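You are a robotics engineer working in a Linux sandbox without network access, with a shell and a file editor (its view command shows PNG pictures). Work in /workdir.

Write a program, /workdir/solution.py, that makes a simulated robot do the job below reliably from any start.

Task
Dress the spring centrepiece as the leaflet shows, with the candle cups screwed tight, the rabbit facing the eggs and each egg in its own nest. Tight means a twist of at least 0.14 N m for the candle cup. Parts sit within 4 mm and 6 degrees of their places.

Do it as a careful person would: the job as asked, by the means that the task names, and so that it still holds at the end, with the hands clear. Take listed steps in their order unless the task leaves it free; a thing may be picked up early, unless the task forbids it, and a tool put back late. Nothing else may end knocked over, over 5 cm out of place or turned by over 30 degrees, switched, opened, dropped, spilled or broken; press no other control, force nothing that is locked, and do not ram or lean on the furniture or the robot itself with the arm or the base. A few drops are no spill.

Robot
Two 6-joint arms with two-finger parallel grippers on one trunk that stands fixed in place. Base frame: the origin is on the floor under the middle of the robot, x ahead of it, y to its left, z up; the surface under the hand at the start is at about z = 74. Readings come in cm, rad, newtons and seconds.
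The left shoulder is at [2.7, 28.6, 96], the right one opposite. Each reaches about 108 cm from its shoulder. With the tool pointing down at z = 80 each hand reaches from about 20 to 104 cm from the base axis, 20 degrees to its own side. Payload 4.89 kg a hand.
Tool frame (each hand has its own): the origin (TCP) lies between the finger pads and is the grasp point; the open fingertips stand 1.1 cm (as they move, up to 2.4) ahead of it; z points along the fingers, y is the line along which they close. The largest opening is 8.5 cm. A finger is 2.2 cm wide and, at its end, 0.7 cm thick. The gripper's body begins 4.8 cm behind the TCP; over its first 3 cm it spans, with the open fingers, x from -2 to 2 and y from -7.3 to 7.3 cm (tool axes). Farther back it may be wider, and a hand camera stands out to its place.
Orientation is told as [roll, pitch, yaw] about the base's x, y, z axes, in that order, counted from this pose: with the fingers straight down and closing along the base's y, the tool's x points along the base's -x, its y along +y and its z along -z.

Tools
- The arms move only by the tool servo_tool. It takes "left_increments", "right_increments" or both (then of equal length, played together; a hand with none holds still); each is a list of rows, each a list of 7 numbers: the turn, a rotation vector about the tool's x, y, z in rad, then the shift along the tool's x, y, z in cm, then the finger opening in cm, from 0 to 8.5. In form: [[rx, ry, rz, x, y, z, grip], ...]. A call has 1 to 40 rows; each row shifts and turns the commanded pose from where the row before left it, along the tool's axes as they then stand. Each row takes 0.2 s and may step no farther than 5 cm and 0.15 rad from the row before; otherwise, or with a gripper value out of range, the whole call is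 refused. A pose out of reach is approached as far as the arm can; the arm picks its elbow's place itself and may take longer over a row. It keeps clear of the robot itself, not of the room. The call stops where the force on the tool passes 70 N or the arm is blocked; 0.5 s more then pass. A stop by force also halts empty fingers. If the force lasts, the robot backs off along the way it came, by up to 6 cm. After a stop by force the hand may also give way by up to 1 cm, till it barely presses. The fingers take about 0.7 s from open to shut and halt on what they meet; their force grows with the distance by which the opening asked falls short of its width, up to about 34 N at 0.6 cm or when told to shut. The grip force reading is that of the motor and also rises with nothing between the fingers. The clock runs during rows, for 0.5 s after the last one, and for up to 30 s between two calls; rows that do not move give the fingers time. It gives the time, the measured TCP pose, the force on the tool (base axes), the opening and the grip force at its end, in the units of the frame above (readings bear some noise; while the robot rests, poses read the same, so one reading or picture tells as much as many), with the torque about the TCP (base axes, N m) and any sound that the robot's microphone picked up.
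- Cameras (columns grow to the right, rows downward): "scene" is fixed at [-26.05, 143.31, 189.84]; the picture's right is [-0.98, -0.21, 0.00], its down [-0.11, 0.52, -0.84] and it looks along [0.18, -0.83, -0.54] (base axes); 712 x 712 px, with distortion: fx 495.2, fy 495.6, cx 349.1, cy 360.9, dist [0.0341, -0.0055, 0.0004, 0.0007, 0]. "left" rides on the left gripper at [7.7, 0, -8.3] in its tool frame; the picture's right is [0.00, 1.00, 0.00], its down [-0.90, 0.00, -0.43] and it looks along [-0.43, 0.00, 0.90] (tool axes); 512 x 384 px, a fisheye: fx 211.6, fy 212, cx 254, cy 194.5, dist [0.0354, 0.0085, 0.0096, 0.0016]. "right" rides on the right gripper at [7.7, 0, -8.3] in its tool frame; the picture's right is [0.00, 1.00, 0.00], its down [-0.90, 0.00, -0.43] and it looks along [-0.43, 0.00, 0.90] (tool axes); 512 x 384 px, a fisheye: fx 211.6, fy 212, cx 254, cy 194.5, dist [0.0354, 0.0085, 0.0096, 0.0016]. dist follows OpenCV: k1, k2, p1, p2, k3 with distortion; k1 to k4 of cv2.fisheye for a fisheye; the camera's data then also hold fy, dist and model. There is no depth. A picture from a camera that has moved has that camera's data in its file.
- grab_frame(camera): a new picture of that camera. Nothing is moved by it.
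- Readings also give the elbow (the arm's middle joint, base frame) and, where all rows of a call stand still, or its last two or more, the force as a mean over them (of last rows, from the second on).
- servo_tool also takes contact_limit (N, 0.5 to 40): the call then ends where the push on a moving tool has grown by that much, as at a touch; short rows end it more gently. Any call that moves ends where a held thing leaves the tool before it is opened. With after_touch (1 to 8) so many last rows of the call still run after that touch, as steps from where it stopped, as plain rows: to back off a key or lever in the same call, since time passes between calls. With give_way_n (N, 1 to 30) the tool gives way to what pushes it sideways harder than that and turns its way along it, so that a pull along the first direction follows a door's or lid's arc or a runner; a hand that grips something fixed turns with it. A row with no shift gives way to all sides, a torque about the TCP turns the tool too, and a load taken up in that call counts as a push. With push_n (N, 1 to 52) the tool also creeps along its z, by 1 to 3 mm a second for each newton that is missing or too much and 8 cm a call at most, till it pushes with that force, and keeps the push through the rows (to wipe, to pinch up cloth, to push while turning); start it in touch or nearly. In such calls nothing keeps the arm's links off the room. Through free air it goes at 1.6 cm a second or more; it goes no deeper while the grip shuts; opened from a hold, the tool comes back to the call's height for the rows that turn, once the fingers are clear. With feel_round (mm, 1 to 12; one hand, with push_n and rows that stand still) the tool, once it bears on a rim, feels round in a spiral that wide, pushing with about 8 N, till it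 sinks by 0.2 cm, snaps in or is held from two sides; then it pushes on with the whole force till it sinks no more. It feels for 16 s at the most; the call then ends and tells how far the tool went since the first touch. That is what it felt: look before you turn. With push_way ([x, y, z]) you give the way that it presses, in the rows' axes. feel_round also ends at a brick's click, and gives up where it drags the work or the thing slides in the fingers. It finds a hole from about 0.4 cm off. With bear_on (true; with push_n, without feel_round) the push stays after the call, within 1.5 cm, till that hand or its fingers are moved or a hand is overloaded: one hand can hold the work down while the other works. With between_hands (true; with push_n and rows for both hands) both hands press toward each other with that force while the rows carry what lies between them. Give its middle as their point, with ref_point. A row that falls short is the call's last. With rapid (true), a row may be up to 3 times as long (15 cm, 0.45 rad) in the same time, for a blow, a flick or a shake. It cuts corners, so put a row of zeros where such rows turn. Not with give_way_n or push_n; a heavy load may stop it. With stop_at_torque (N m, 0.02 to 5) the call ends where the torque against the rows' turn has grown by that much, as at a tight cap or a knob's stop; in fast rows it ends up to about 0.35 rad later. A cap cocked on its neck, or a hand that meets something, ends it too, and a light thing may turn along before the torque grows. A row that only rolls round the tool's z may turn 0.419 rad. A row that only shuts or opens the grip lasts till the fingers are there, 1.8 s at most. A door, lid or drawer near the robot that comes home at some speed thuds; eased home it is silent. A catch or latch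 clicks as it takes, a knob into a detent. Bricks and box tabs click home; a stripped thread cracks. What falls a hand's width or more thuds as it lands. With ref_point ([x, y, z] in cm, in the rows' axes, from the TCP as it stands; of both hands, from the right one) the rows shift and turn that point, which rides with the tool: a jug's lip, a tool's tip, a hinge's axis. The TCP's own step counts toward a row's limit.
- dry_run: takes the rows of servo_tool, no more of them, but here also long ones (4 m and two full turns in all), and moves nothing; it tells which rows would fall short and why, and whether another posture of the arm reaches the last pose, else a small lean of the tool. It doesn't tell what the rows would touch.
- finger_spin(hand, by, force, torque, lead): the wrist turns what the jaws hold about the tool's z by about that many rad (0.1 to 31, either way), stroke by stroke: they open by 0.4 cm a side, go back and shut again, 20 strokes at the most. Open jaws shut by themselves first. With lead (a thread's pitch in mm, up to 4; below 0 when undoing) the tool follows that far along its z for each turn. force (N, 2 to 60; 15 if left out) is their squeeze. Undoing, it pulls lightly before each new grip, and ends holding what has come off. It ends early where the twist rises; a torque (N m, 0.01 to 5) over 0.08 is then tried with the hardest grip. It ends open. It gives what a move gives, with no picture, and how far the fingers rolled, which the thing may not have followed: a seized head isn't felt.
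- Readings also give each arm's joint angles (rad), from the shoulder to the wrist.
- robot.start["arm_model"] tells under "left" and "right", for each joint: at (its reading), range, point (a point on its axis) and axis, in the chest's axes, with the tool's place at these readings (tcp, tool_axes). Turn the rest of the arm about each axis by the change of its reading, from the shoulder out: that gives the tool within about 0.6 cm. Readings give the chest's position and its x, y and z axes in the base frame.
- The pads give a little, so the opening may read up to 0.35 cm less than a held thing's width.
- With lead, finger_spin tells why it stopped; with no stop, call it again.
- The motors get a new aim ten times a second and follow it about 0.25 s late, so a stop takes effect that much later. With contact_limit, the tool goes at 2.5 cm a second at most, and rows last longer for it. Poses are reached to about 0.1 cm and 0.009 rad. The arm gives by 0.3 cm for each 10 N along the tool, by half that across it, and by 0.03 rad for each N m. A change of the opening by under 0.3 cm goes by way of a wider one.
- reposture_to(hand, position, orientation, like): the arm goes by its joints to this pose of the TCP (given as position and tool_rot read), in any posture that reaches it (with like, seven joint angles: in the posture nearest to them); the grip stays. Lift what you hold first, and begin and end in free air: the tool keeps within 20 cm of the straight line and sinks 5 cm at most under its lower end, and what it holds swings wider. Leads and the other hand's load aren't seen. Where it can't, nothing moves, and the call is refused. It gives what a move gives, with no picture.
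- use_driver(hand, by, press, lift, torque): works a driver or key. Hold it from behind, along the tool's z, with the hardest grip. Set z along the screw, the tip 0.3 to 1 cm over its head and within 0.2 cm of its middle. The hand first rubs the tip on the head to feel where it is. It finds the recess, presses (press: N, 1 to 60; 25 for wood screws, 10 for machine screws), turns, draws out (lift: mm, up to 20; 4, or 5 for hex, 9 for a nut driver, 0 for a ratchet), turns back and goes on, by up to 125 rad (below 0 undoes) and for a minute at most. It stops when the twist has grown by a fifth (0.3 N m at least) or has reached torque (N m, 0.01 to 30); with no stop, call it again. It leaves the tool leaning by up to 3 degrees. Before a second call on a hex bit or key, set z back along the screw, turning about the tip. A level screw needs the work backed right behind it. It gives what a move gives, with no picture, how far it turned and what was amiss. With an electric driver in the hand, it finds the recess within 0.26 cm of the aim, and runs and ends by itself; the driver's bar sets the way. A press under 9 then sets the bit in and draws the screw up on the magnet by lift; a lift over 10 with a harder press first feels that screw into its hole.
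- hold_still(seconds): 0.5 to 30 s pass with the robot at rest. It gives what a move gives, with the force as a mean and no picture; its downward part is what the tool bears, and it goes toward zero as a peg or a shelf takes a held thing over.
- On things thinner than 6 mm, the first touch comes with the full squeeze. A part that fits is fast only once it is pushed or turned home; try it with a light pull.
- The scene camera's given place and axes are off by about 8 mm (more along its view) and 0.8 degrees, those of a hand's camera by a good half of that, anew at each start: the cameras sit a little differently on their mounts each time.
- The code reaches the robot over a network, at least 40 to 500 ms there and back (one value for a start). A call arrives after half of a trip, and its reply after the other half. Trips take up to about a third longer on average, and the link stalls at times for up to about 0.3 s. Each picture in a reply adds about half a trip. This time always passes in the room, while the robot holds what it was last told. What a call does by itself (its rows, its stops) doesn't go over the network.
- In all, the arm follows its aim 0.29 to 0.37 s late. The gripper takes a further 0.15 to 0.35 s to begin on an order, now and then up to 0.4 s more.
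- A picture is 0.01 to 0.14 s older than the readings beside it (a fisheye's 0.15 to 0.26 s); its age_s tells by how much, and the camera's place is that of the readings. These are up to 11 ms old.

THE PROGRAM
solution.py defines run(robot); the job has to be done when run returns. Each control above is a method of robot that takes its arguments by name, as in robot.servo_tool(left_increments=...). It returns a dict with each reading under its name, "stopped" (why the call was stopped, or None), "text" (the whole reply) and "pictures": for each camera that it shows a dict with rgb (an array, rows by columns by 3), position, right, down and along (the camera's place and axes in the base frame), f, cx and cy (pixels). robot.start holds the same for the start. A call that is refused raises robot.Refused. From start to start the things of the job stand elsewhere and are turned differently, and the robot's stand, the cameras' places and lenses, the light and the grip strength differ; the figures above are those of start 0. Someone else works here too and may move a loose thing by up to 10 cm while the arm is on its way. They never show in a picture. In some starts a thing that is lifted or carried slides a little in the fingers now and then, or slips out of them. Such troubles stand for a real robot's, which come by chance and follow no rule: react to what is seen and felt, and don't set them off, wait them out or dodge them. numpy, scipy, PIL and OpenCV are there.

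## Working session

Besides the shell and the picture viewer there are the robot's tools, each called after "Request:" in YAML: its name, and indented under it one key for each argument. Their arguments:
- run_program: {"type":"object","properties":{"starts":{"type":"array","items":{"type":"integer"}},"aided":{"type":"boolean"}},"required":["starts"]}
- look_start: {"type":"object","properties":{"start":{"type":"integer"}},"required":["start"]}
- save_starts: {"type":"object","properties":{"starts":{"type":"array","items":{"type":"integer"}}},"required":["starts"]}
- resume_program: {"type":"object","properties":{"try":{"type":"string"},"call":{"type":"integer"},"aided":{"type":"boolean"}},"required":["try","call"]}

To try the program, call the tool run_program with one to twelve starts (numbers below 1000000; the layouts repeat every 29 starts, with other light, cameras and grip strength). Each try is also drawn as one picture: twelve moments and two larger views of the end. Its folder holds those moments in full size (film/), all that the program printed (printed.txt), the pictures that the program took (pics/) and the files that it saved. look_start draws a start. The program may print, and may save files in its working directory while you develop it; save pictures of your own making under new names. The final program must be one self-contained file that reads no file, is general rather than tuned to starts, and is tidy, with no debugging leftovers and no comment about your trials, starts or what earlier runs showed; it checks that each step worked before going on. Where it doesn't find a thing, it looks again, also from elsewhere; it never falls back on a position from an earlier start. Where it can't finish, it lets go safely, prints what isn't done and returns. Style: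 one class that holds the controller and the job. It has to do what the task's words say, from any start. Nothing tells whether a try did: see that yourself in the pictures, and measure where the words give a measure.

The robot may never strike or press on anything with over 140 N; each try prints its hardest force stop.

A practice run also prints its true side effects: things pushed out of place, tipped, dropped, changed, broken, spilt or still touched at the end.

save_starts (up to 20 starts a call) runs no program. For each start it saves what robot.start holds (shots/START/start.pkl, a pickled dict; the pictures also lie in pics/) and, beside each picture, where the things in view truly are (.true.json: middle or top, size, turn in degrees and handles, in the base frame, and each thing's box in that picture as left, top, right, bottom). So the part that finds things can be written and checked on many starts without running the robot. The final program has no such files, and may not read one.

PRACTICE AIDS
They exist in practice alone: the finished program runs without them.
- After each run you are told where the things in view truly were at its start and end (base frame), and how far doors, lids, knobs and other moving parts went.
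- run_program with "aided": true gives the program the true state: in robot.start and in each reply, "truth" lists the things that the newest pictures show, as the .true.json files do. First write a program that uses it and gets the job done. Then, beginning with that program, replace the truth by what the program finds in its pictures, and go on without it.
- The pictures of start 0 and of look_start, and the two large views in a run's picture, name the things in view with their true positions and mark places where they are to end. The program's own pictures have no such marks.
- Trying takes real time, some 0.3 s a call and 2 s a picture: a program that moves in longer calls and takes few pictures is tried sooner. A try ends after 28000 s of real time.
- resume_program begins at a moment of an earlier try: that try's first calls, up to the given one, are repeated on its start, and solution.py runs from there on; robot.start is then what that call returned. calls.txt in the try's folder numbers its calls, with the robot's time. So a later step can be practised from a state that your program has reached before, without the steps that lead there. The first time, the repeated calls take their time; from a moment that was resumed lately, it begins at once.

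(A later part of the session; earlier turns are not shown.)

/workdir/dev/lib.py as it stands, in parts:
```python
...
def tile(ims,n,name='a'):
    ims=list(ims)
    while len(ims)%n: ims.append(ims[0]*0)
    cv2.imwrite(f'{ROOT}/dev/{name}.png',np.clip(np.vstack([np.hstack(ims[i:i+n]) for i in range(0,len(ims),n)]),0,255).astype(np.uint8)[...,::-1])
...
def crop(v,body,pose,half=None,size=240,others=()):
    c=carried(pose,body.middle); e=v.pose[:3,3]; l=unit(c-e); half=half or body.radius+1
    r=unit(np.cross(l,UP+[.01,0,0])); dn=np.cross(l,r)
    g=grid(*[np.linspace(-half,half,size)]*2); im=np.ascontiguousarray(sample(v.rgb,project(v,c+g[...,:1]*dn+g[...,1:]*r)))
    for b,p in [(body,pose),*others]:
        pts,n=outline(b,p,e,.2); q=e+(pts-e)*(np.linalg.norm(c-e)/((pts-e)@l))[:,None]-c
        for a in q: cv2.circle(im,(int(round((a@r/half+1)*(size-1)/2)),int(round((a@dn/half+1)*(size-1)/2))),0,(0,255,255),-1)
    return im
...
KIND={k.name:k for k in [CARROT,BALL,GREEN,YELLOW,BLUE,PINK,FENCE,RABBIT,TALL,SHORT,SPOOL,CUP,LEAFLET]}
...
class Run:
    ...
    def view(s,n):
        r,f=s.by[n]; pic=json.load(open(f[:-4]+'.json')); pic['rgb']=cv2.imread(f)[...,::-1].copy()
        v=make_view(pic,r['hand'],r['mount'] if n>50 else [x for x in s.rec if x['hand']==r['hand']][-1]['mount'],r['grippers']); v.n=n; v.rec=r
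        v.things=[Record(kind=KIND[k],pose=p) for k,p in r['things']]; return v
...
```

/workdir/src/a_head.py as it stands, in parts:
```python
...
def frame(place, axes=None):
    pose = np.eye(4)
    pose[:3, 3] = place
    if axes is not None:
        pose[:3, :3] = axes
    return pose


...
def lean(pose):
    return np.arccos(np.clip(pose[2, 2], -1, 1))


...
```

```bash
cd /workdir; python dev/odd.py runs/021_start27 runs/021_start37 | cut -c1-175 | awk '!seen[substr($0,index($0,"]"))]++' | head -120
```

```text
===== runs/021_start27
[80 260] PLAN candle cup [55. 10.56 74.01] lean 0 left [2.4 7.8 3.33] cost 0.9 tilt 0 0 room 1.8 2.0
     [87 276] TROUBLE fill RuntimeError('the fingers missed the candle cup')
[87 276] PLAN candle cup [54.99 10.58 74.01] lean 0 right [2.4 7.8 3.33] cost 1.1 tilt 0 0 room 2.0 2.0
     [91 285] lose candle cup [54.99 10.58 74.01]
     [102 303] SEARCH candle cup [54.99 10.58 77.01] (array([52.85, 19.47, 76.21]), 0)
     [102 303] near 0.12 [-2.15 8.89 -0. ] [ 0. -0. -0.] AGAIN
[185 609] PLAN rabbit [55.81 41.61 74.01] lean 0 left [2.18 0. 2.03] cost 1.5 tilt 0 0 room 2.0 2.0
     [193 633] DROP rabbit [72.12 2.45 85.16] rel bed [ 0.92 3.67 11.15]
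     [194 637] lose rabbit [73.36 -1.32 79.43]
     [194 637] TROUBLE fill RuntimeError('the rabbit slipped out of the fingers')
     [205 657] SEARCH rabbit [73.76 -1.3 77.01] None
     [230 728] SEARCH rabbit None (array([69.66, -5.63, 79.18]), 103)
[230 728] PLAN rabbit [70.34 -0.99 80.27] lean 103 right RELAY [ 6.15 -41.1 0. ] cost 37.7 tilt 58 45 room -0.5 2.0
     [234 770] servo_tool right {'contact_limit': 6}  the force on the tool changed by as much as was asked [0.0, 0.3, 1.9] 7.6 [69.74 -7.45 80.76]
     [235 772] TROUBLE fill RuntimeError('the fingers missed the rabbit')
[235 772] PLAN rabbit [70.25 -1. 80.4 ] lean 103 right RELAY [-13.59 26.97 0. ] cost 38.2 tilt 44 60 room -0.5 2.0
     [239 788] servo_tool right {'contact_limit': 6}  the force on the tool changed by as much as was asked [-0.3, -1.3, 0.4] 7.66 [69.77 -7.18 81.27]
[240 790] PLAN rabbit [70.22 -1.03 80.51] lean 105 right RELAY [-13.59 26.97 0. ] cost 40.4 tilt 45 60 room -0.4 2.0
     [244 799] servo_tool right {'contact_limit': 6}  the force on the tool changed by as much as was asked [-0.4, -1.8, 1.2] 7.68 [69.93 -7.15 81.33]
[245 801] PLAN rabbit [70.24 -1.03 80.51] lean 105 right RELAY [-13.59 26.97 0. ] cost 42.3 tilt 45 60 room -0.4 2.0
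     [249 811] servo_tool right {'contact_limit': 6}  the force on the tool changed by as much as was asked [-1.2, -2.0, 1.2] 7.64 [69.89 -7.17 81.27]
[250 813] PLAN rabbit [70.24 -1.03 80.5 ] lean 105 right RELAY [-13.59 26.97 0. ] cost 44.0 tilt 45 60 room -0.4 2.0
     [254 823] servo_tool right {'contact_limit': 6}  the force on the tool changed by as much as was asked [-0.8, -1.9, 0.7] 7.64 [69.8 -7.16 81.32]
[255 825] PLAN rabbit [70.25 -1.04 80.48] lean 104 right RELAY [-13.59 26.97 0. ] cost 46.3 tilt 45 60 room -0.4 2.0
     [259 835] servo_tool right {'contact_limit': 6}  the force on the tool changed by as much as was asked [-0.4, -0.5, 0.5] 7.65 [69.81 -7.17 81.36]
[260 836] PLAN rabbit [70.25 -1.03 80.49] lean 105 right RELAY [-13.59 26.97 0. ] cost 48.0 tilt 45 60 room -0.4 2.0
     [264 847] servo_tool right {'contact_limit': 6}  the force on the tool changed by as much as was asked [-1.4, -0.6, 2.3] 7.63 [69.99 -7.2 81.28]
[265 848] PLAN rabbit [70.24 -1.03 80.52] lean 105 right RELAY [-13.59 26.97 0. ] cost 50.9 tilt 45 60 room -0.4 2.0
     [269 858] servo_tool right {'contact_limit': 6}  the force on the tool changed by as much as was asked [-0.8, -1.7, 1.2] 7.64 [69.91 -7.23 81.27]
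[270 860] PLAN rabbit [70.25 -1.03 80.5 ] lean 105 right RELAY [-13.59 26.97 0. ] cost 52.8 tilt 45 60 room -0.4 2.0
     [274 870] servo_tool right {'contact_limit': 6}  the force on the tool changed by as much as was asked [-1.5, -1.2, 1.6] 7.66 [69.79 -7.09 81.35]
[310 954] PLAN carrot [ 74.36 -24.48 74.81] lean 0 right [-2.81 -6.25 1. ] cost 19.2 tilt 15 15 room 2.0 -0.2
     [326 991] held 0.57/1.0 [ 0.06 -0.18 0.08] [-12.6 2. 0. ] bed [-0. -0.01]
     [332 1006] lower FAILED [-0.02 -0.18 3.44] [0.0, 0.3, 1.1]
     [336 1008] held 0.54/1.0 [-0.01 -0.05 0.09] [-18.4 -6.1 0.1] bed [-0.01 0. ]
     [343 1027] lower FAILED [ 0.19 -0.32 4.8 ] [0.6, 0.2, 0.3]
     [347 1029] TROUBLE fill RuntimeError('the carrot has slid too far in the fingers')
[355 1051] PLAN carrot [ 74.28 -24.45 74.79] lean 0 left [-2.81 -6.25 1. ] cost 19.9 tilt 15 15 room 2.0 -0.2
     [367 1085] held 0.47/1.1 [-0.06 -0.08 0.04] [ 0. 0. -0.] bed [-0. 0.03]
     [369 1093] servo_tool left {'push_n': 8, 'give_way_n': 2} None [2.1, -1.3, 7.7] 1.82 [68.79 -8.07 82.5 ]
     [375 1103] servo_tool left {'push_n': 8, 'give_way_n': 2} None [-1.1, -2.0, 7.7] 1.82 [68.76 -8.07 82.49]
     [375 1103] lower FAILED [-0.04 -0.01 1.27] [-1.1, -2.0, 7.7]
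     [381 1114] servo_tool left {'push_n': 8, 'give_way_n': 2} None [0.5, 0.0, 7.6] 1.82 [68.84 -8.26 82.38]
[386 1119] PLAN carrot [ 79.54 -24.51 74.81] lean 0 right [ -2. -12.2 1. ] cost 1.1 tilt 0 0 room 2.0 1.7
     [390 1130] lose rabbit [70.23 -1.03 80.52]
     [400 1148] SEARCH rabbit [69.59 -5.64 77.01] (array([68.08, -5.33, 79.27]), 97)
     [400 1148] NEIGHBOUR moved
     [400 1148] near 0.29 [0. 0. 0.] [0. 0. 0.] AGAIN
[436 1253] PLAN boxwood ball [ 52.8 -29.67 75.41] lean 87 right [ 3.49 -14.9 1. ] cost 3.8 tilt 42 45 room 1.0 1.4
     [455 1303] servo_tool right {'push_n': 8, 'give_way_n': 2} None [0.1, -0.7, 8.1] 3.63 [ 74.76 -15.78 81.65]
[460 1308] PLAN boxwood ball [ 71.83 -47.5 75.54] lean 88 right [-6.6 14.9 1. ] cost 3.7 tilt 43 45 room 1.0 1.4
     [479 1359] servo_tool right {'push_n': 8, 'give_way_n': 2} None [-2.0, -0.8, 7.5] 3.55 [64.62 12.86 81.69]
[501 1399] PLAN boxwood ball [ 83.07 -37.96 75.26] lean 87 right [ -6.6 -14.9 1. ] cost 3.9 tilt 42 45 room 1.5 2.0
     [504 1406] lose boxwood ball [ 83.07 -37.96 75.26]
     [513 1422] SEARCH boxwood ball [ 83.86 -43.69 77.01] (array([ 81.64, -43.53, 75.74]), 88)
     [513 1422] near 0.13 [-2.22 0.17 0.15] [ 0.9 -0.5 -10.2] AGAIN
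[550 1504] PLAN yellow egg [52.27 -4.13 74.01] lean 0 left [-6.6 -3.12 1.7 ] cost 20.3 tilt 30 30 room 2.0 -0.2
     [558 1525] DROP yellow egg [52.29 -4.1 83.74] rel bed [-19.17 -1.93 9.73]
     [559 1529] lose yellow egg [64.91 -4.55 79.51]
     [559 1529] servo_tool left {} None [-0.8, 0.4, 1.1] 0.0 [64.17 -4.18 82.95] ['heard: thud, thud']
     [559 1529] TROUBLE fill RuntimeError('the yellow egg slipped out of the fingers')
     [570 1546] SEARCH yellow egg [64.9 -4.55 77.01] None
     [594 1586] SEARCH yellow egg None None
     [618 1625] TROUBLE look_for LookupError("the yellow egg wasn't found")
     [666 1699] TROUBLE fill LookupError("the yellow egg wasn't found")
[749 1844] PLAN short candle [63.19 47.39 74.01] lean 0 left [ 2.4 -7.8 4.67] cost 1.4 tilt 0 0 room 2.0 1.0
     [757 1869] DROP short candle [66.54 30.59 86.63] rel bed [-3.29 32.03 12.62]
     [758 1875] lose short candle [74.2 -8.92 82.8 ]
     [758 1875] TROUBLE fill RuntimeError('the short candle slipped out of the fingers')
     [768 1896] SEARCH yellow egg [74.21 -8.93 77.01] None
     [768 1896] SEARCH short candle [74.21 -8.93 77.01] None
     [792 1949] SEARCH short candle None (array([66.59, 30.61, 79.88]), 1)
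[827 2031] REVIEW
     [848 2062] lose rabbit [69.62 -0.8 79.83]
     [848 2062] TROUBLE fill LookupError('no grasp takes the rabbit to its place')
     [857 2085] SEARCH yellow egg [68.08 -5.33 77.01] None
     [857 2085] SEARCH rabbit [68.08 -5.33 77.01] (array([68.33, -4.92, 79.1 ]), 97)
     [857 2085] lose rabbit [70.13 -0.48 79.61]
     [881 2151] SEARCH rabbit None (array([68.26, -4.85, 79.35]), 97)
     [973 2326] lose rabbit [69.9 -0.35 79.9 ]
     [983 2353] SEARCH yellow egg [68.26 -4.85 77.01] None
     [983 2353] SEARCH rabbit [68.26 -4.85 77.01] (array([68.32, -4.91, 79.31]), 96)
     [983 2353] lose rabbit [69.97 -0.4 79.77]
     [1007 2424] SEARCH rabbit None (array([68.3 , -4.87, 79.32]), 96)
===== runs/021_start37
[161 556] PLAN rabbit [52.74 46.78 74. ] lean 0 left [2.18 0. 2.03] cost 0.8 tilt 0 0 room 2.0 2.0
     [164 564] lose rabbit [52.74 46.78 74. ]
     [173 587] SEARCH rabbit [53.05 47.03 77. ] (array([60.87, 45.6 , 78.8 ]), 0)
     [173 587] near 0.11 [ 7.82 -1.43 -0. ] [0. 0. 0.5] AGAIN
[173 587] PLAN rabbit [60.56 45.35 74. ] lean 0 left [2.18 0. 2.03] cost 1.4 tilt 0 0 room 0.9 2.0
     [181 620] DROP rabbit [65.61 0.56 88.16] rel bed [ 1.8 1.91 14.15]
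     [182 624] lose rabbit [66.34 -1.28 79.35]
     [194 650] SEARCH rabbit [66.73 -1.24 77. ] (array([61.9 , -6.26, 79.27]), 95)
[194 650] PLAN rabbit [64.18 -2.04 79.64] lean 95 left RELAY [-18.7 -3.48 0. ] cost 28.0 tilt 52 45 room -0.2 2.0
     [201 705] lose rabbit [64.13 -2.29 81.38]
     [213 731] SEARCH rabbit [61.78 -6.47 77. ] (array([63.22, -3.96, 79. ]), 93)
[213 731] PLAN rabbit [65.8 0.1 79.22] lean 93 right RELAY [-18.88 -2.94 0. ] cost 32.4 tilt 49 45 room -0.3 2.0
     [218 779] servo_tool right {'contact_limit': 6}  the force on the tool changed by as much as was asked [0.3, 0.5, 2.7] 7.66 [62.12 -4.75 80.81]
[219 781] PLAN rabbit [65.77 0.09 79.16] lean 93 right RELAY [-18.63 -2.43 0. ] cost 25.4 tilt 36 60 room -0.1 2.0
     [224 795] servo_tool right {'contact_limit': 6}  the force on the tool changed by as much as was asked [-1.2, 0.4, 1.0] 7.66 [62.83 -3.99 80.75]
[225 797] PLAN rabbit [65.75 0.09 79.15] lean 92 left RELAY [-16.88 31. 0. ] cost 26.6 tilt 49 45 room -0.1 2.0
     [230 814] servo_tool left {'contact_limit': 6}  the force on the tool changed by as much as was asked [1.3, 0.5, 1.7] 7.62 [62.17 -4.71 80.75]
[231 816] PLAN rabbit [65.7 0.08 79.15] lean 92 right RELAY [-18.7 -3.48 0. ] cost 26.4 tilt 49 45 room -0.1 2.0
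     [236 835] servo_tool right {'contact_limit': 6}  the force on the tool changed by as much as was asked [0.0, 0.9, 3.1] 7.66 [62.42 -4.65 80.64]
[237 837] PLAN rabbit [65.84 0.03 79.12] lean 92 left RELAY [-16.88 31. 0. ] cost 27.3 tilt 36 60 room -0.1 2.0
     [242 852] servo_tool left {'contact_limit': 6}  the force on the tool changed by as much as was asked [-0.9, 0.4, 1.4] 7.62 [62.7 -4.31 80.8 ]
[243 854] PLAN rabbit [65.76 0.09 79.2 ] lean 93 right RELAY [-18.88 -2.94 0. ] cost 28.5 tilt 50 45 room -0.1 2.0
     [248 873] servo_tool right {'contact_limit': 6}  the force on the tool changed by as much as was asked [0.6, -0.2, 1.2] 7.66 [62.54 -4.69 80.75]
[249 875] PLAN rabbit [65.74 0.08 79.13] lean 92 left RELAY [-18.7 -3.48 0. ] cost 29.8 tilt 49 45 room -0.1 2.0
     [254 895] servo_tool left {'contact_limit': 6}  the force on the tool changed by as much as was asked [1.1, 1.1, 1.3] 7.62 [62.43 -4.62 80.74]
[291 987] PLAN carrot [ 70.1 -26.04 74.8 ] lean 0 right [-2.81 -6.25 1. ] cost 8.5 tilt 15 15 room 2.0 0.2
[370 1173] PLAN boxwood ball [ 62. -44.32 75.51] lean 87 right [ 3.49 -14.9 1. ] cost 3.3 tilt 42 45 room 1.4 1.4
     [373 1181] lose boxwood ball [ 62. -44.32 75.51]
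     [383 1206] SEARCH boxwood ball [ 67.12 -47.02 77. ] (array([ 65.63, -48.43, 75.84]), 88)
     [383 1206] near 0.32 [-1.49 -1.41 0.02] [ 1.1 0. -17.6] AGAIN
[407 1290] PLAN boxwood ball [ 54.26 -35.1 74.76] lean 80 right RELAY [-21.53 -9.22 1.85] cost 21.1 tilt 32 0 room 0.1 2.0
[493 1506] PLAN yellow egg [ 45.22 -20.94 74. ] lean 0 right [-6.6 -3.12 1.7 ] cost 1.2 tilt 0 0 room 2.0 0.9
     [502 1532] DROP yellow egg [ 47.61 -17.69 83.6 ] rel bed [-17.59 -14.95 9.6 ]
     [503 1536] lose yellow egg [57.58 -5.09 79.33]Exception ignored on flushing sys.stdout:
BrokenPipeError: [Errno 32] Broken pipe
```

```bash
cd /workdir && cat > /tmp/v.py <<'E'
exec(open('/workdir/dev/fake.py').read())
ims=[]
def show(name,lo,hi,kn,half=9,k=6):
    R=Run(name); ns=[r['n'] for r in R.rec if lo<=r['n']<=hi]; n0=len(ims)
    later=[r for r in R.rec if r['n']>hi and any(a==kn and lean(p)>.3 for a,p in r['things'])][0]
    P=[p for a,p in later['things'] if a==kn and lean(p)>.3][0]
    for n in ns[:k]: ims.append(crop(R.view(n),KIND[kn],P,half=half,size=250))
    while (len(ims)-n0)%k: ims.append(ims[0]*0)
show('021_start27',195,205,'rabbit',k=3); show('021_start27',231,243,'rabbit',k=3)
show('021_start37',202,213,'rabbit',k=3); show('021_start37',214,230,'rabbit',k=3)
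tile(ims,6)
E
python /tmp/v.py; python dev/odd.py runs/021_start37 | cut -c1-175 | sed -n '/DROP short/,$p' | head -40
```

```text
     [595 1746] DROP short candle [55.94 6.14 86.69] rel bed [-7.69 8.27 12.69]
     [596 1751] lose short candle [67.19 -9.16 82.82]
     [596 1751] servo_tool left {} None [-0.1, -0.4, 0.5] 0.0 [67.07 -9.09 87.36] ['heard: thud']
     [596 1751] TROUBLE fill RuntimeError('the short candle slipped out of the fingers')
     [607 1769] SEARCH short candle [67.19 -9.15 77. ] None
     [631 1828] SEARCH short candle None (array([ 91.91, -53.09, 78.18]), 11)
[631 1828] PLAN short candle [ 91.28 -52.84 74.75] lean 11 right [ 2.4 -7.8 4.67] cost 27.6 tilt 19 30 room -0.4 1.8
     [635 1844] servo_tool right {'contact_limit': 6}  the force on the tool changed by as much as was asked [-0.6, -0.3, 1.1] 5.01 [ 91.45 -52.93 82.93]
     [636 1846] TROUBLE fill RuntimeError('the fingers missed the short candle')
[636 1846] PLAN short candle [ 90.91 -52.46 74.95] lean 18 right [ 2.4 -7.8 4.67] cost 31.6 tilt 40 57 room -0.4 1.3
     [639 1853] near 0.60 [ 0.13 0.22 -0.18] [-3.2 -7.6 -0.5] AGAIN
[639 1853] PLAN short candle [ 91.49 -52.43 74.65] lean 10 right [ 2.4 -7.8 4.67] cost 29.3 tilt 13 15 room -0.4 1.9
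     [642 1865] near 0.68 [-0.18 -0.14 0.25] [-6.1 8.8 1.9] AGAIN
[642 1865] PLAN short candle [ 90.77 -52.96 74.98] lean 16 right [ 2.4 -7.8 4.67] cost 30.6 tilt 32 45 room -0.4 1.7
     [645 1877] near 0.67 [ 0.32 -0.03 -0.28] [ 2.7 -2.5 -0.8] AGAIN
[645 1877] PLAN short candle [ 91.25 -52.82 74.67] lean 14 right [ 2.4 -7.8 4.67] cost 30.9 tilt 36 45 room -0.4 1.7
     [649 1894] servo_tool right {'contact_limit': 6}  the force on the tool changed by as much as was asked [-0.7, 0.7, 2.7] 5.03 [ 91.64 -50.49 82.29]
     [650 1896] TROUBLE fill RuntimeError('the fingers missed the short candle')
[650 1896] PLAN short candle [ 91.5 -53.05 74.5 ] lean 13 right [ 2.4 -7.8 4.67] cost 32.2 tilt 34 45 room -0.4 1.5
     [655 1918] servo_tool right {'contact_limit': 6}  the force on the tool changed by as much as was asked [0.2, 0.0, 1.7] 5.04 [ 91.13 -51.7 82.37]
     [656 1920] TROUBLE fill RuntimeError('the fingers missed the short candle')
[656 1920] PLAN short candle [ 91.03 -53.11 74.75] lean 17 right [ 2.4 -7.8 4.67] cost 32.2 tilt 40 57 room -0.4 1.3
     [659 1931] lose spool [ 91.86 -53.01 74. ]
     [668 1948] SEARCH spool [ 91.86 -53.01 77. ] None
     [692 1992] SEARCH spool None (array([ 92.34, -53.48, 77.52]), 0)
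     [692 1992] NEIGHBOUR moved
     [692 1992] near 0.15 [0. 0. 0.] [0. 0. 0.] AGAIN
[692 1992] PLAN short candle [ 91.03 -53.11 74.75] lean 17 right [ 2.4 -7.8 4.67] cost 32.3 tilt 14 30 room -0.4 1.8
     [696 2010] servo_tool right {'contact_limit': 6}  the force on the tool changed by as much as was asked [0.4, 0.0, 0.4] 4.99 [ 91.28 -53.23 82.82]
     [697 2012] TROUBLE fill RuntimeError('the fingers missed the short candle')
[697 2012] PLAN short candle [ 92.08 -53.06 74.68] lean 8 right [ 2.4 -7.8 4.67] cost 32.3 tilt 7 15 room -0.5 0.8
     [700 2022] lose short candle [ 92.08 -53.06 74.68]
     [709 2041] SEARCH short candle [ 92.56 -53.02 77. ] (array([ 93.04, -52.28, 78.5 ]), 17)
     [709 2041] near 0.04 [0.48 0.74 0.35] [-9.1 5.6 1.2] AGAIN
[731 2098] REVIEW
     [752 2134] inspect pink egg FAILED 0.81/4.0 [0.28 0.35 0.2 ] [-33. 34.6 -0. ]
     [763 2165] inspect pink egg FAILED 0.79/2.2 [0.28 0.35 0.2 ] [-33.9 31.8 -0. ]
[763 2165] PLAN rabbit [65.81 0.06 79.14] lean 92 right RELAY [-18.94 -3.17 0. ] cost 31.2 tilt 49 45 room -0.1 2.0
     [766 2180] lose rabbit [65.81 0.06 79.14]
     [776 2204] SEARCH rabbit [63.15 -3.95 77. ] (array([64.73, -2.05, 78.81]), 99)
```

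View /workdir/dev/a.png

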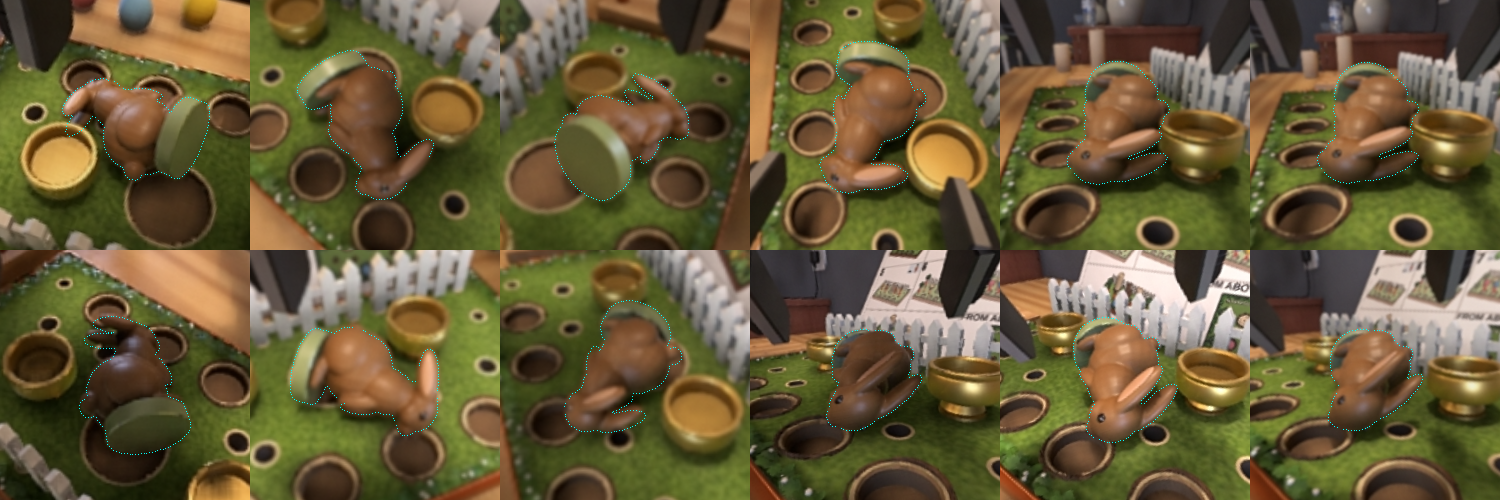

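```bash
cd /workdir && python dev/odd.py runs/021_start39 2>&1| cut -c1-170 | sed -n '/DROP green/,$p' | head -62;  python dev/odd.py runs/021_start33 2>&1| cut -c1-170 | sed -n '/DROP box/,$p' | head -24; for s in 40 53; do grep -E "DROP|SEARCH" runs/021_start$s/log.txt | head -8 | cut -c1-140; done
```

```text
     [387 1139] DROP green egg [54.92 6.48 83.69] rel bed [-18.29 8.99 9.71]
     [388 1144] lose green egg [ 67.43 -11.44 79.34]
     [388 1144] TROUBLE fill RuntimeError('the green egg slipped out of the fingers')
     [399 1170] SEARCH green egg [ 67.45 -11.44 76.98] (array([61.38, 6.54, 77.01]), 40)
[399 1170] PLAN green egg [60.62 7.73 75.33] lean 40 right [-6.6 -9.39 1.7 ] cost 2.6 tilt 40 0 room 1.1 1.0
     [411 1207] held 0.53/1.2 [-0. 0.08 -0.71] [ 5.8 -14.8 -0. ] bed [ 0.06 -0.02]
     [423 1235] inspect green egg FAILED 0.82/1.6 [0.51 0.38 0.25] [-12.4 24.2 -0. ]
     [433 1258] inspect green egg FAILED 0.76/2.7 [0.5 0.35 0.22] [-10.6 25.7 0. ]
     [433 1258] TROUBLE fill RuntimeError("the green egg doesn't sit right")
[433 1258] PLAN green egg [ 67.07 -11.37 76.15] lean 28 right [-6.6 -9.39 1.7 ] cost 4.4 tilt 14 15 room 0.5 0.6
     [446 1289] servo_tool right {'push_n': 8, 'give_way_n': 2} None [-1.6, -0.4, 8.3] 3.41 [ 67.06 -11.13 80.05]
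     [451 1295] inspect green egg FAILED 0.75/1.7 [ 0.47 -0.07 0.32] [ -29.7 -106.4 0. ]
     [461 1314] inspect green egg FAILED 0.84/2.3 [ 0.59 -0.18 0.21] [ 0.9 31.8 0. ]
     [461 1314] TROUBLE fill RuntimeError("the green egg doesn't sit right")
[461 1314] PLAN green egg [ 66.93 -11.46 76.22] lean 32 right RELAY [-17.82 -3.05 0. ] cost 8.8 tilt 16 45 room 0.3 1.7
[479 1353] PLAN green egg [55.92 -4.92 73.98] lean 0 right [-6.6 -9.39 1.7 ] cost 1.3 tilt 0 0 room 2.0 1.0
     [483 1362] lose green egg [55.92 -4.92 73.98]
     [494 1379] SEARCH green egg [55.92 -4.92 76.98] (array([53.26, -5.59, 75.59]), 98)
     [494 1379] near 0.35 [-2.66 -0.68 -0.59] [-12.5 97.1 0. ] AGAIN
[593 1593] PLAN short candle [88.06 26.02 73.98] lean 0 left [ 2.4 -7.8 4.67] cost 1.8 tilt 0 0 room 1.9 1.0
     [601 1623] DROP short candle [77.05 -7.23 89.58] rel bed [ 3.17 -5.71 15.6 ]
     [602 1627] lose short candle [76.34 -9.38 82.73]
     [602 1627] TROUBLE fill RuntimeError('the short candle slipped out of the fingers')
     [611 1647] SEARCH short candle [76.36 -9.39 76.98] None
     [635 1704] SEARCH short candle None (array([101.18, -54.34, 77.48]), 0)
[635 1704] PLAN short candle [101.18 -54.34 73.98] lean 0 right [ 2.4 -7.8 4.67] cost 29.3 tilt 15 15 room -0.4 2.0
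     [638 1723] lose short candle [101.18 -54.34 73.98]
     [647 1737] SEARCH short candle [101.18 -54.34 76.98] (array([101.31, -53.15, 78.94]), 3)
     [647 1737] near 0.31 [0.14 1.19 1.46] [-2.8 -0.6 -0. ] AGAIN
[647 1737] PLAN short candle [101.35 -53.32 75.45] lean 3 right [ 2.4 -7.8 4.67] cost 28.2 tilt 17 15 room -0.4 2.0
     [653 1756] TROUBLE fill RuntimeError("the right hand didn't get where it was sent (it fell short)")
[653 1756] PLAN short candle [100.42 -51.87 75.71] lean 14 right [ 2.4 -7.8 4.67] cost 27.5 tilt 26 30 room -0.3 1.8
     [656 1763] lose short candle [100.42 -51.87 75.71]
     [665 1776] SEARCH short candle [100.95 -52.52 76.98] (array([100.91, -53.02, 79.2 ]), 9)
     [665 1776] near 0.15 [-0.04 -0.5 0.1 ] [-15.5 -1.6 2.1] AGAIN
[665 1776] PLAN short candle [100.47 -53.32 75.75] lean 9 right [ 2.4 -7.8 4.67] cost 27.0 tilt 39 45 room -0.4 1.0
     [668 1789] lose short candle [100.47 -53.32 75.75]
     [677 1803] SEARCH short candle [100.91 -53.02 76.98] (array([101.76, -52.97, 78.39]), 10)
     [677 1803] near 0.09 [ 0.84 0.05 -0.82] [-0.2 1.4 -0.1] AGAIN
[677 1803] PLAN short candle [101.23 -53.28 74.94] lean 10 right [ 2.4 -7.8 4.67] cost 30.3 tilt 20 30 room -0.4 1.8
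     [680 1816] near 0.70 [ 0.02 0.04 -0.05] [-0.2 10.6 -0.9] AGAIN
[680 1816] PLAN short candle [100.63 -53.24 75.04] lean 20 right [ 2.4 -7.8 4.67] cost 29.0 tilt 38 57 room -0.3 1.3
     [683 1823] near 0.54 [ 0.21 -0.18 -0.25] [ 0.7 -8.5 0.5] AGAIN
[683 1823] PLAN short candle [101.34 -53.38 74.66] lean 12 right [ 2.4 -7.8 4.67] cost 31.0 tilt 19 30 room -0.5 1.8
     [687 1835] servo_tool right {'contact_limit': 6}  the force on the tool changed by as much as was asked [0.2, 0.0, 1.6] 5.05 [101.45 -53.21 82.78]
     [688 1837] TROUBLE fill RuntimeError('the fingers missed the short candle')
[688 1837] PLAN short candle [100.67 -52.93 75.01] lean 19 right [ 2.4 -7.8 4.67] cost 31.2 tilt 39 57 room -0.4 1.3
     [691 1844] lose short candle [100.67 -52.93 75.01]
     [700 1858] SEARCH short candle [101.79 -52.96 76.98] (array([101.54, -52.81, 78.86]), 94)
     [700 1858] near 0.03 [-0.25 0.14 0.54] [ 14.9 -111.5 -5.9] AGAIN
[700 1858] PLAN short candle [105. -52.36 79.12] lean 94 right [ 2.4 -7.8 4.67] cost 31.0 tilt 40 57 room -0.4 1.3
     [703 1868] lose short candle [105. -52.36 79.12]
     [712 1883] SEARCH short candle [101.54 -52.81 76.98] (array([101.18, -53.02, 78.83]), 88)
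     [712 1883] near 0.32 [-0.36 -0.21 -0.03] [ -9.1 -4.8 133.4] AGAIN
[712 1883] PLAN tall candle [68.37 42.06 73.98] lean 0 left [2.4 7.8 4.67] cost 1.0 tilt 0 0 room 2.0 2.0
     [719 1908] lose tall candle [68.4 41.53 86.62]
     [719 1908] servo_tool left {}  the held thing left the tool [-0.1, -0.1, 0.0] 0.02 [68.44 41.58 94.66]
     [719 1908] TROUBLE fill RuntimeError('the tall candle slipped out of the fingers')
     [729 1930] SEARCH tall candle [68.42 41.56 76.98] (array([68.29, 42.26, 79.23]), 0)
[746 1973] REVIEW
     [767 2010] inspect fence FAILED 0.33/2.3 [ 0.18 -0.04 0.02] [-0.9 -4.8 -0.9]
     [776 2032] inspect fence FAILED 0.30/2.7 [ 0.14 -0.01 0.11] [-1.5 -1.7 -1.3]
     [286 920] DROP boxwood ball [ 60.5 -12.84 86.05] rel bed [-3.59 3.68 12.09]
     [287 925] lose boxwood ball [67.09 -1.36 79.35]
     [287 925] TROUBLE fill RuntimeError('the boxwood ball slipped out of the fingers')
     [297 943] SEARCH boxwood ball [67.08 -1.36 76.96] (array([ 63.09, -19.49, 79.34]), 44)
[297 943] PLAN boxwood ball [ 66.79 -21.05 75.16] lean 44 left [ 3.49 14.9 1. ] cost 3.9 tilt 37 20 room 0.7 1.6
     [307 988] TROUBLE fill RuntimeError("the left hand didn't get where it was sent (it fell short)")
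[307 988] PLAN boxwood ball [ 66.74 -21. 75.2 ] lean 44 right [ 3.49 14.9 1. ] cost 4.4 tilt 37 20 room 0.7 1.6
     [311 997] lose boxwood ball [ 66.74 -21. 75.2 ]
     [321 1022] SEARCH boxwood ball [ 63.09 -19.37 76.96] (array([ 64.09, -20.61, 78.36]), 114)
     [321 1022] near 0.32 [ 1. -1.24 -1.04] [-82. 36.9 -85.6] AGAIN
[382 1206] PLAN boxwood ball [ 74.47 -54.94 75.67] lean 96 right RELAY [ 8.5 -38.58 1.85] cost 6.7 tilt 6 0 room 1.3 2.0
     [393 1234] held 0.83/1.2 [0.05 0.37 0.59] [-8.1 -0. 0.2] bed [0. 0.]
[422 1303] PLAN boxwood ball [ 60.07 -24.07 80.71] lean 114 right RELAY [-20.54 11.3 1.85] cost 21.7 tilt 24 0 room -0.0 2.0
     [425 1320] near 0.57 [-0.13 -0.1 0.32] [ 2.6 -2.4 0.9] AGAIN
[425 1320] PLAN boxwood ball [ 59.9 -24.33 80.7 ] lean 110 right RELAY [-20.54 11.3 1.85] cost 22.9 tilt 20 0 room -0.0 2.0
     [429 1338] servo_tool right {'contact_limit': 6}  the force on the tool changed by as much as was asked [0.2, -0.8, 1.8] 1.51 [ 62.86 -21.76 84.59]
     [430 1340] TROUBLE fill RuntimeError('the fingers missed the boxwood ball')
[430 1340] PLAN boxwood ball [ 59.8 -24.32 80.68] lean 108 left RELAY [-20.54 11.3 1.85] cost 24.3 tilt 18 0 room -0.0 2.0
     [435 1363] servo_tool left {'contact_limit': 6}  the force on the tool changed by as much as was asked [0.2, 0.5, 2.0] 1.44 [ 62.89 -21.67 84.5 ]
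     [436 1365] TROUBLE fill RuntimeError('the fingers missed the boxwood ball')
[436 1365] PLAN boxwood ball [ 59.8 -24.35 80.75] lean 110 right RELAY [-20.54 11.3 1.85] cost 24.2 tilt 20 0 room -0.0 2.0
     [441 1386] servo_tool right {'contact_limit': 6}  the force on the tool changed by as much as was asked [0.8, 0.5, 1.1] 1.51 [ 62.79 -21.79 84.58]
     [442 1388] TROUBLE fill RuntimeError('the fingers missed the boxwood ball')
[442 1388] PLAN boxwood ball [ 59.75 -24.44 80.68] lean 108 left RELAY [-15.32 5.71 1.85] cost 25.2 tilt 18 0 room -0.0 2.0
[59 150] DROP candle cup [58.34 19.23 80.68] rel bed [-12.74  17.24   6.72]
[71 178] SEARCH candle cup [74.07 -5.42 76.96] None
[95 258] SEARCH candle cup None (array([57.95, 21.49, 76.16]), 0)
[367 1218] DROP boxwood ball [ 85.15 -23.7   83.84] rel bed [ 13.05 -26.35   9.88]
[377 1242] SEARCH boxwood ball [ 91.91 -34.41  76.96] (array([ 90.87, -24.23,  75.76]), 90)
[420 1357] DROP green egg [62.36 -8.43 83.55] rel bed [ -9.37 -10.53   9.59]
[431 1378] SEARCH green egg [65.13 -7.28 76.96] (array([64.88, -7.01, 77.9 ]), 108)
[441 1398] SEARCH green egg [64.88 -7.01 76.96] (array([64.87, -6.99, 77.92]), 109)
[58 133] DROP candle cup [ 65.17 -20.5   80.77] rel bed [-3.04 -4.78  6.72]
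[69 158] SEARCH candle cup [ 70.46 -23.9   77.05] (array([ 65.17, -20.48,  79.03]), 1)
[209 681] DROP rabbit [65.88 -1.65 85.28] rel bed [-3.61 14.02 11.23]
[220 704] SEARCH rabbit [ 71.02 -16.07  77.05] (array([65.01, -1.57, 81.69]), 1)
[453 1261] DROP yellow egg [ 60.78 -20.68  85.09] rel bed [-7.29 -5.37 11.04]
[465 1282] SEARCH yellow egg [ 61.4  -18.4   77.05] (array([ 66.38, -12.54,  78.61]), 97)
[475 1298] SEARCH yellow egg [ 66.38 -12.54  77.05] (array([ 66.34, -12.52,  78.61]), 94)
[497 1350] SEARCH yellow egg [ 52.91 -31.91  77.05] None
```

```bash
cd /workdir && cat > /tmp/v.py <<'E'
exec(open('/workdir/dev/fake.py').read())
ims=[]
def show(name,lo,hi,kn,P,half=9,k=3):
    R=Run(name); ns=[r['n'] for r in R.rec if lo<=r['n']<=hi]; n0=len(ims)
    if P is None:
        later=[r for r in R.rec if r['n']>hi and any(a==kn and lean(p)>.3 and p[2,3]>75 for a,p in r['things'])][0]
        P=[p for a,p in later['things'] if a==kn and lean(p)>.3 and p[2,3]>75][0]
    for n in ns[-k:]: ims.append(crop(R.view(n),KIND[kn],P,half=half,size=250))
    while (len(ims)-n0)%k: ims.append(ims[0]*0)
show('021_start39',603,611,'short candle',frame([76,-7,77]),12)
show('021_start33',288,297,'boxwood ball',None); show('021_start33',312,321,'boxwood ball',None)
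show('021_start40',421,431,'green egg',None,6); show('021_start53',454,465,'yellow egg',None,7);show('021_start33',423,434,'boxwood ball',None)
tile(ims,6)
E
python /tmp/v.py
```

```text
Traceback (most recent call last):
  File "/tmp/v.py", line 12, in <module>
    show('021_start40',421,431,'green egg',None,6); show('021_start53',454,465,'yellow egg',None,7);show('021_start33',423,434,'boxwood ball',None)
    ~~~~^^^^^^^^^^^^^^^^^^^^^^^^^^^^^^^^^^^^^^^^^^
  File "/tmp/v.py", line 6, in show
    later=[r for r in R.rec if r['n']>hi and any(a==kn and lean(p)>.3 and p[2,3]>75 for a,p in r['things'])][0]
          ~~~~~~~~~~~~~~~~~~~~~~~~~~~~~~~~~~~~~~~~~~~~~~~~~~~~~~~~~~~~~~~~~~~~~~~~~~~~~~~~~~~~~~~~~~~~~~~~~~^^^
IndexError: list index out of range
```

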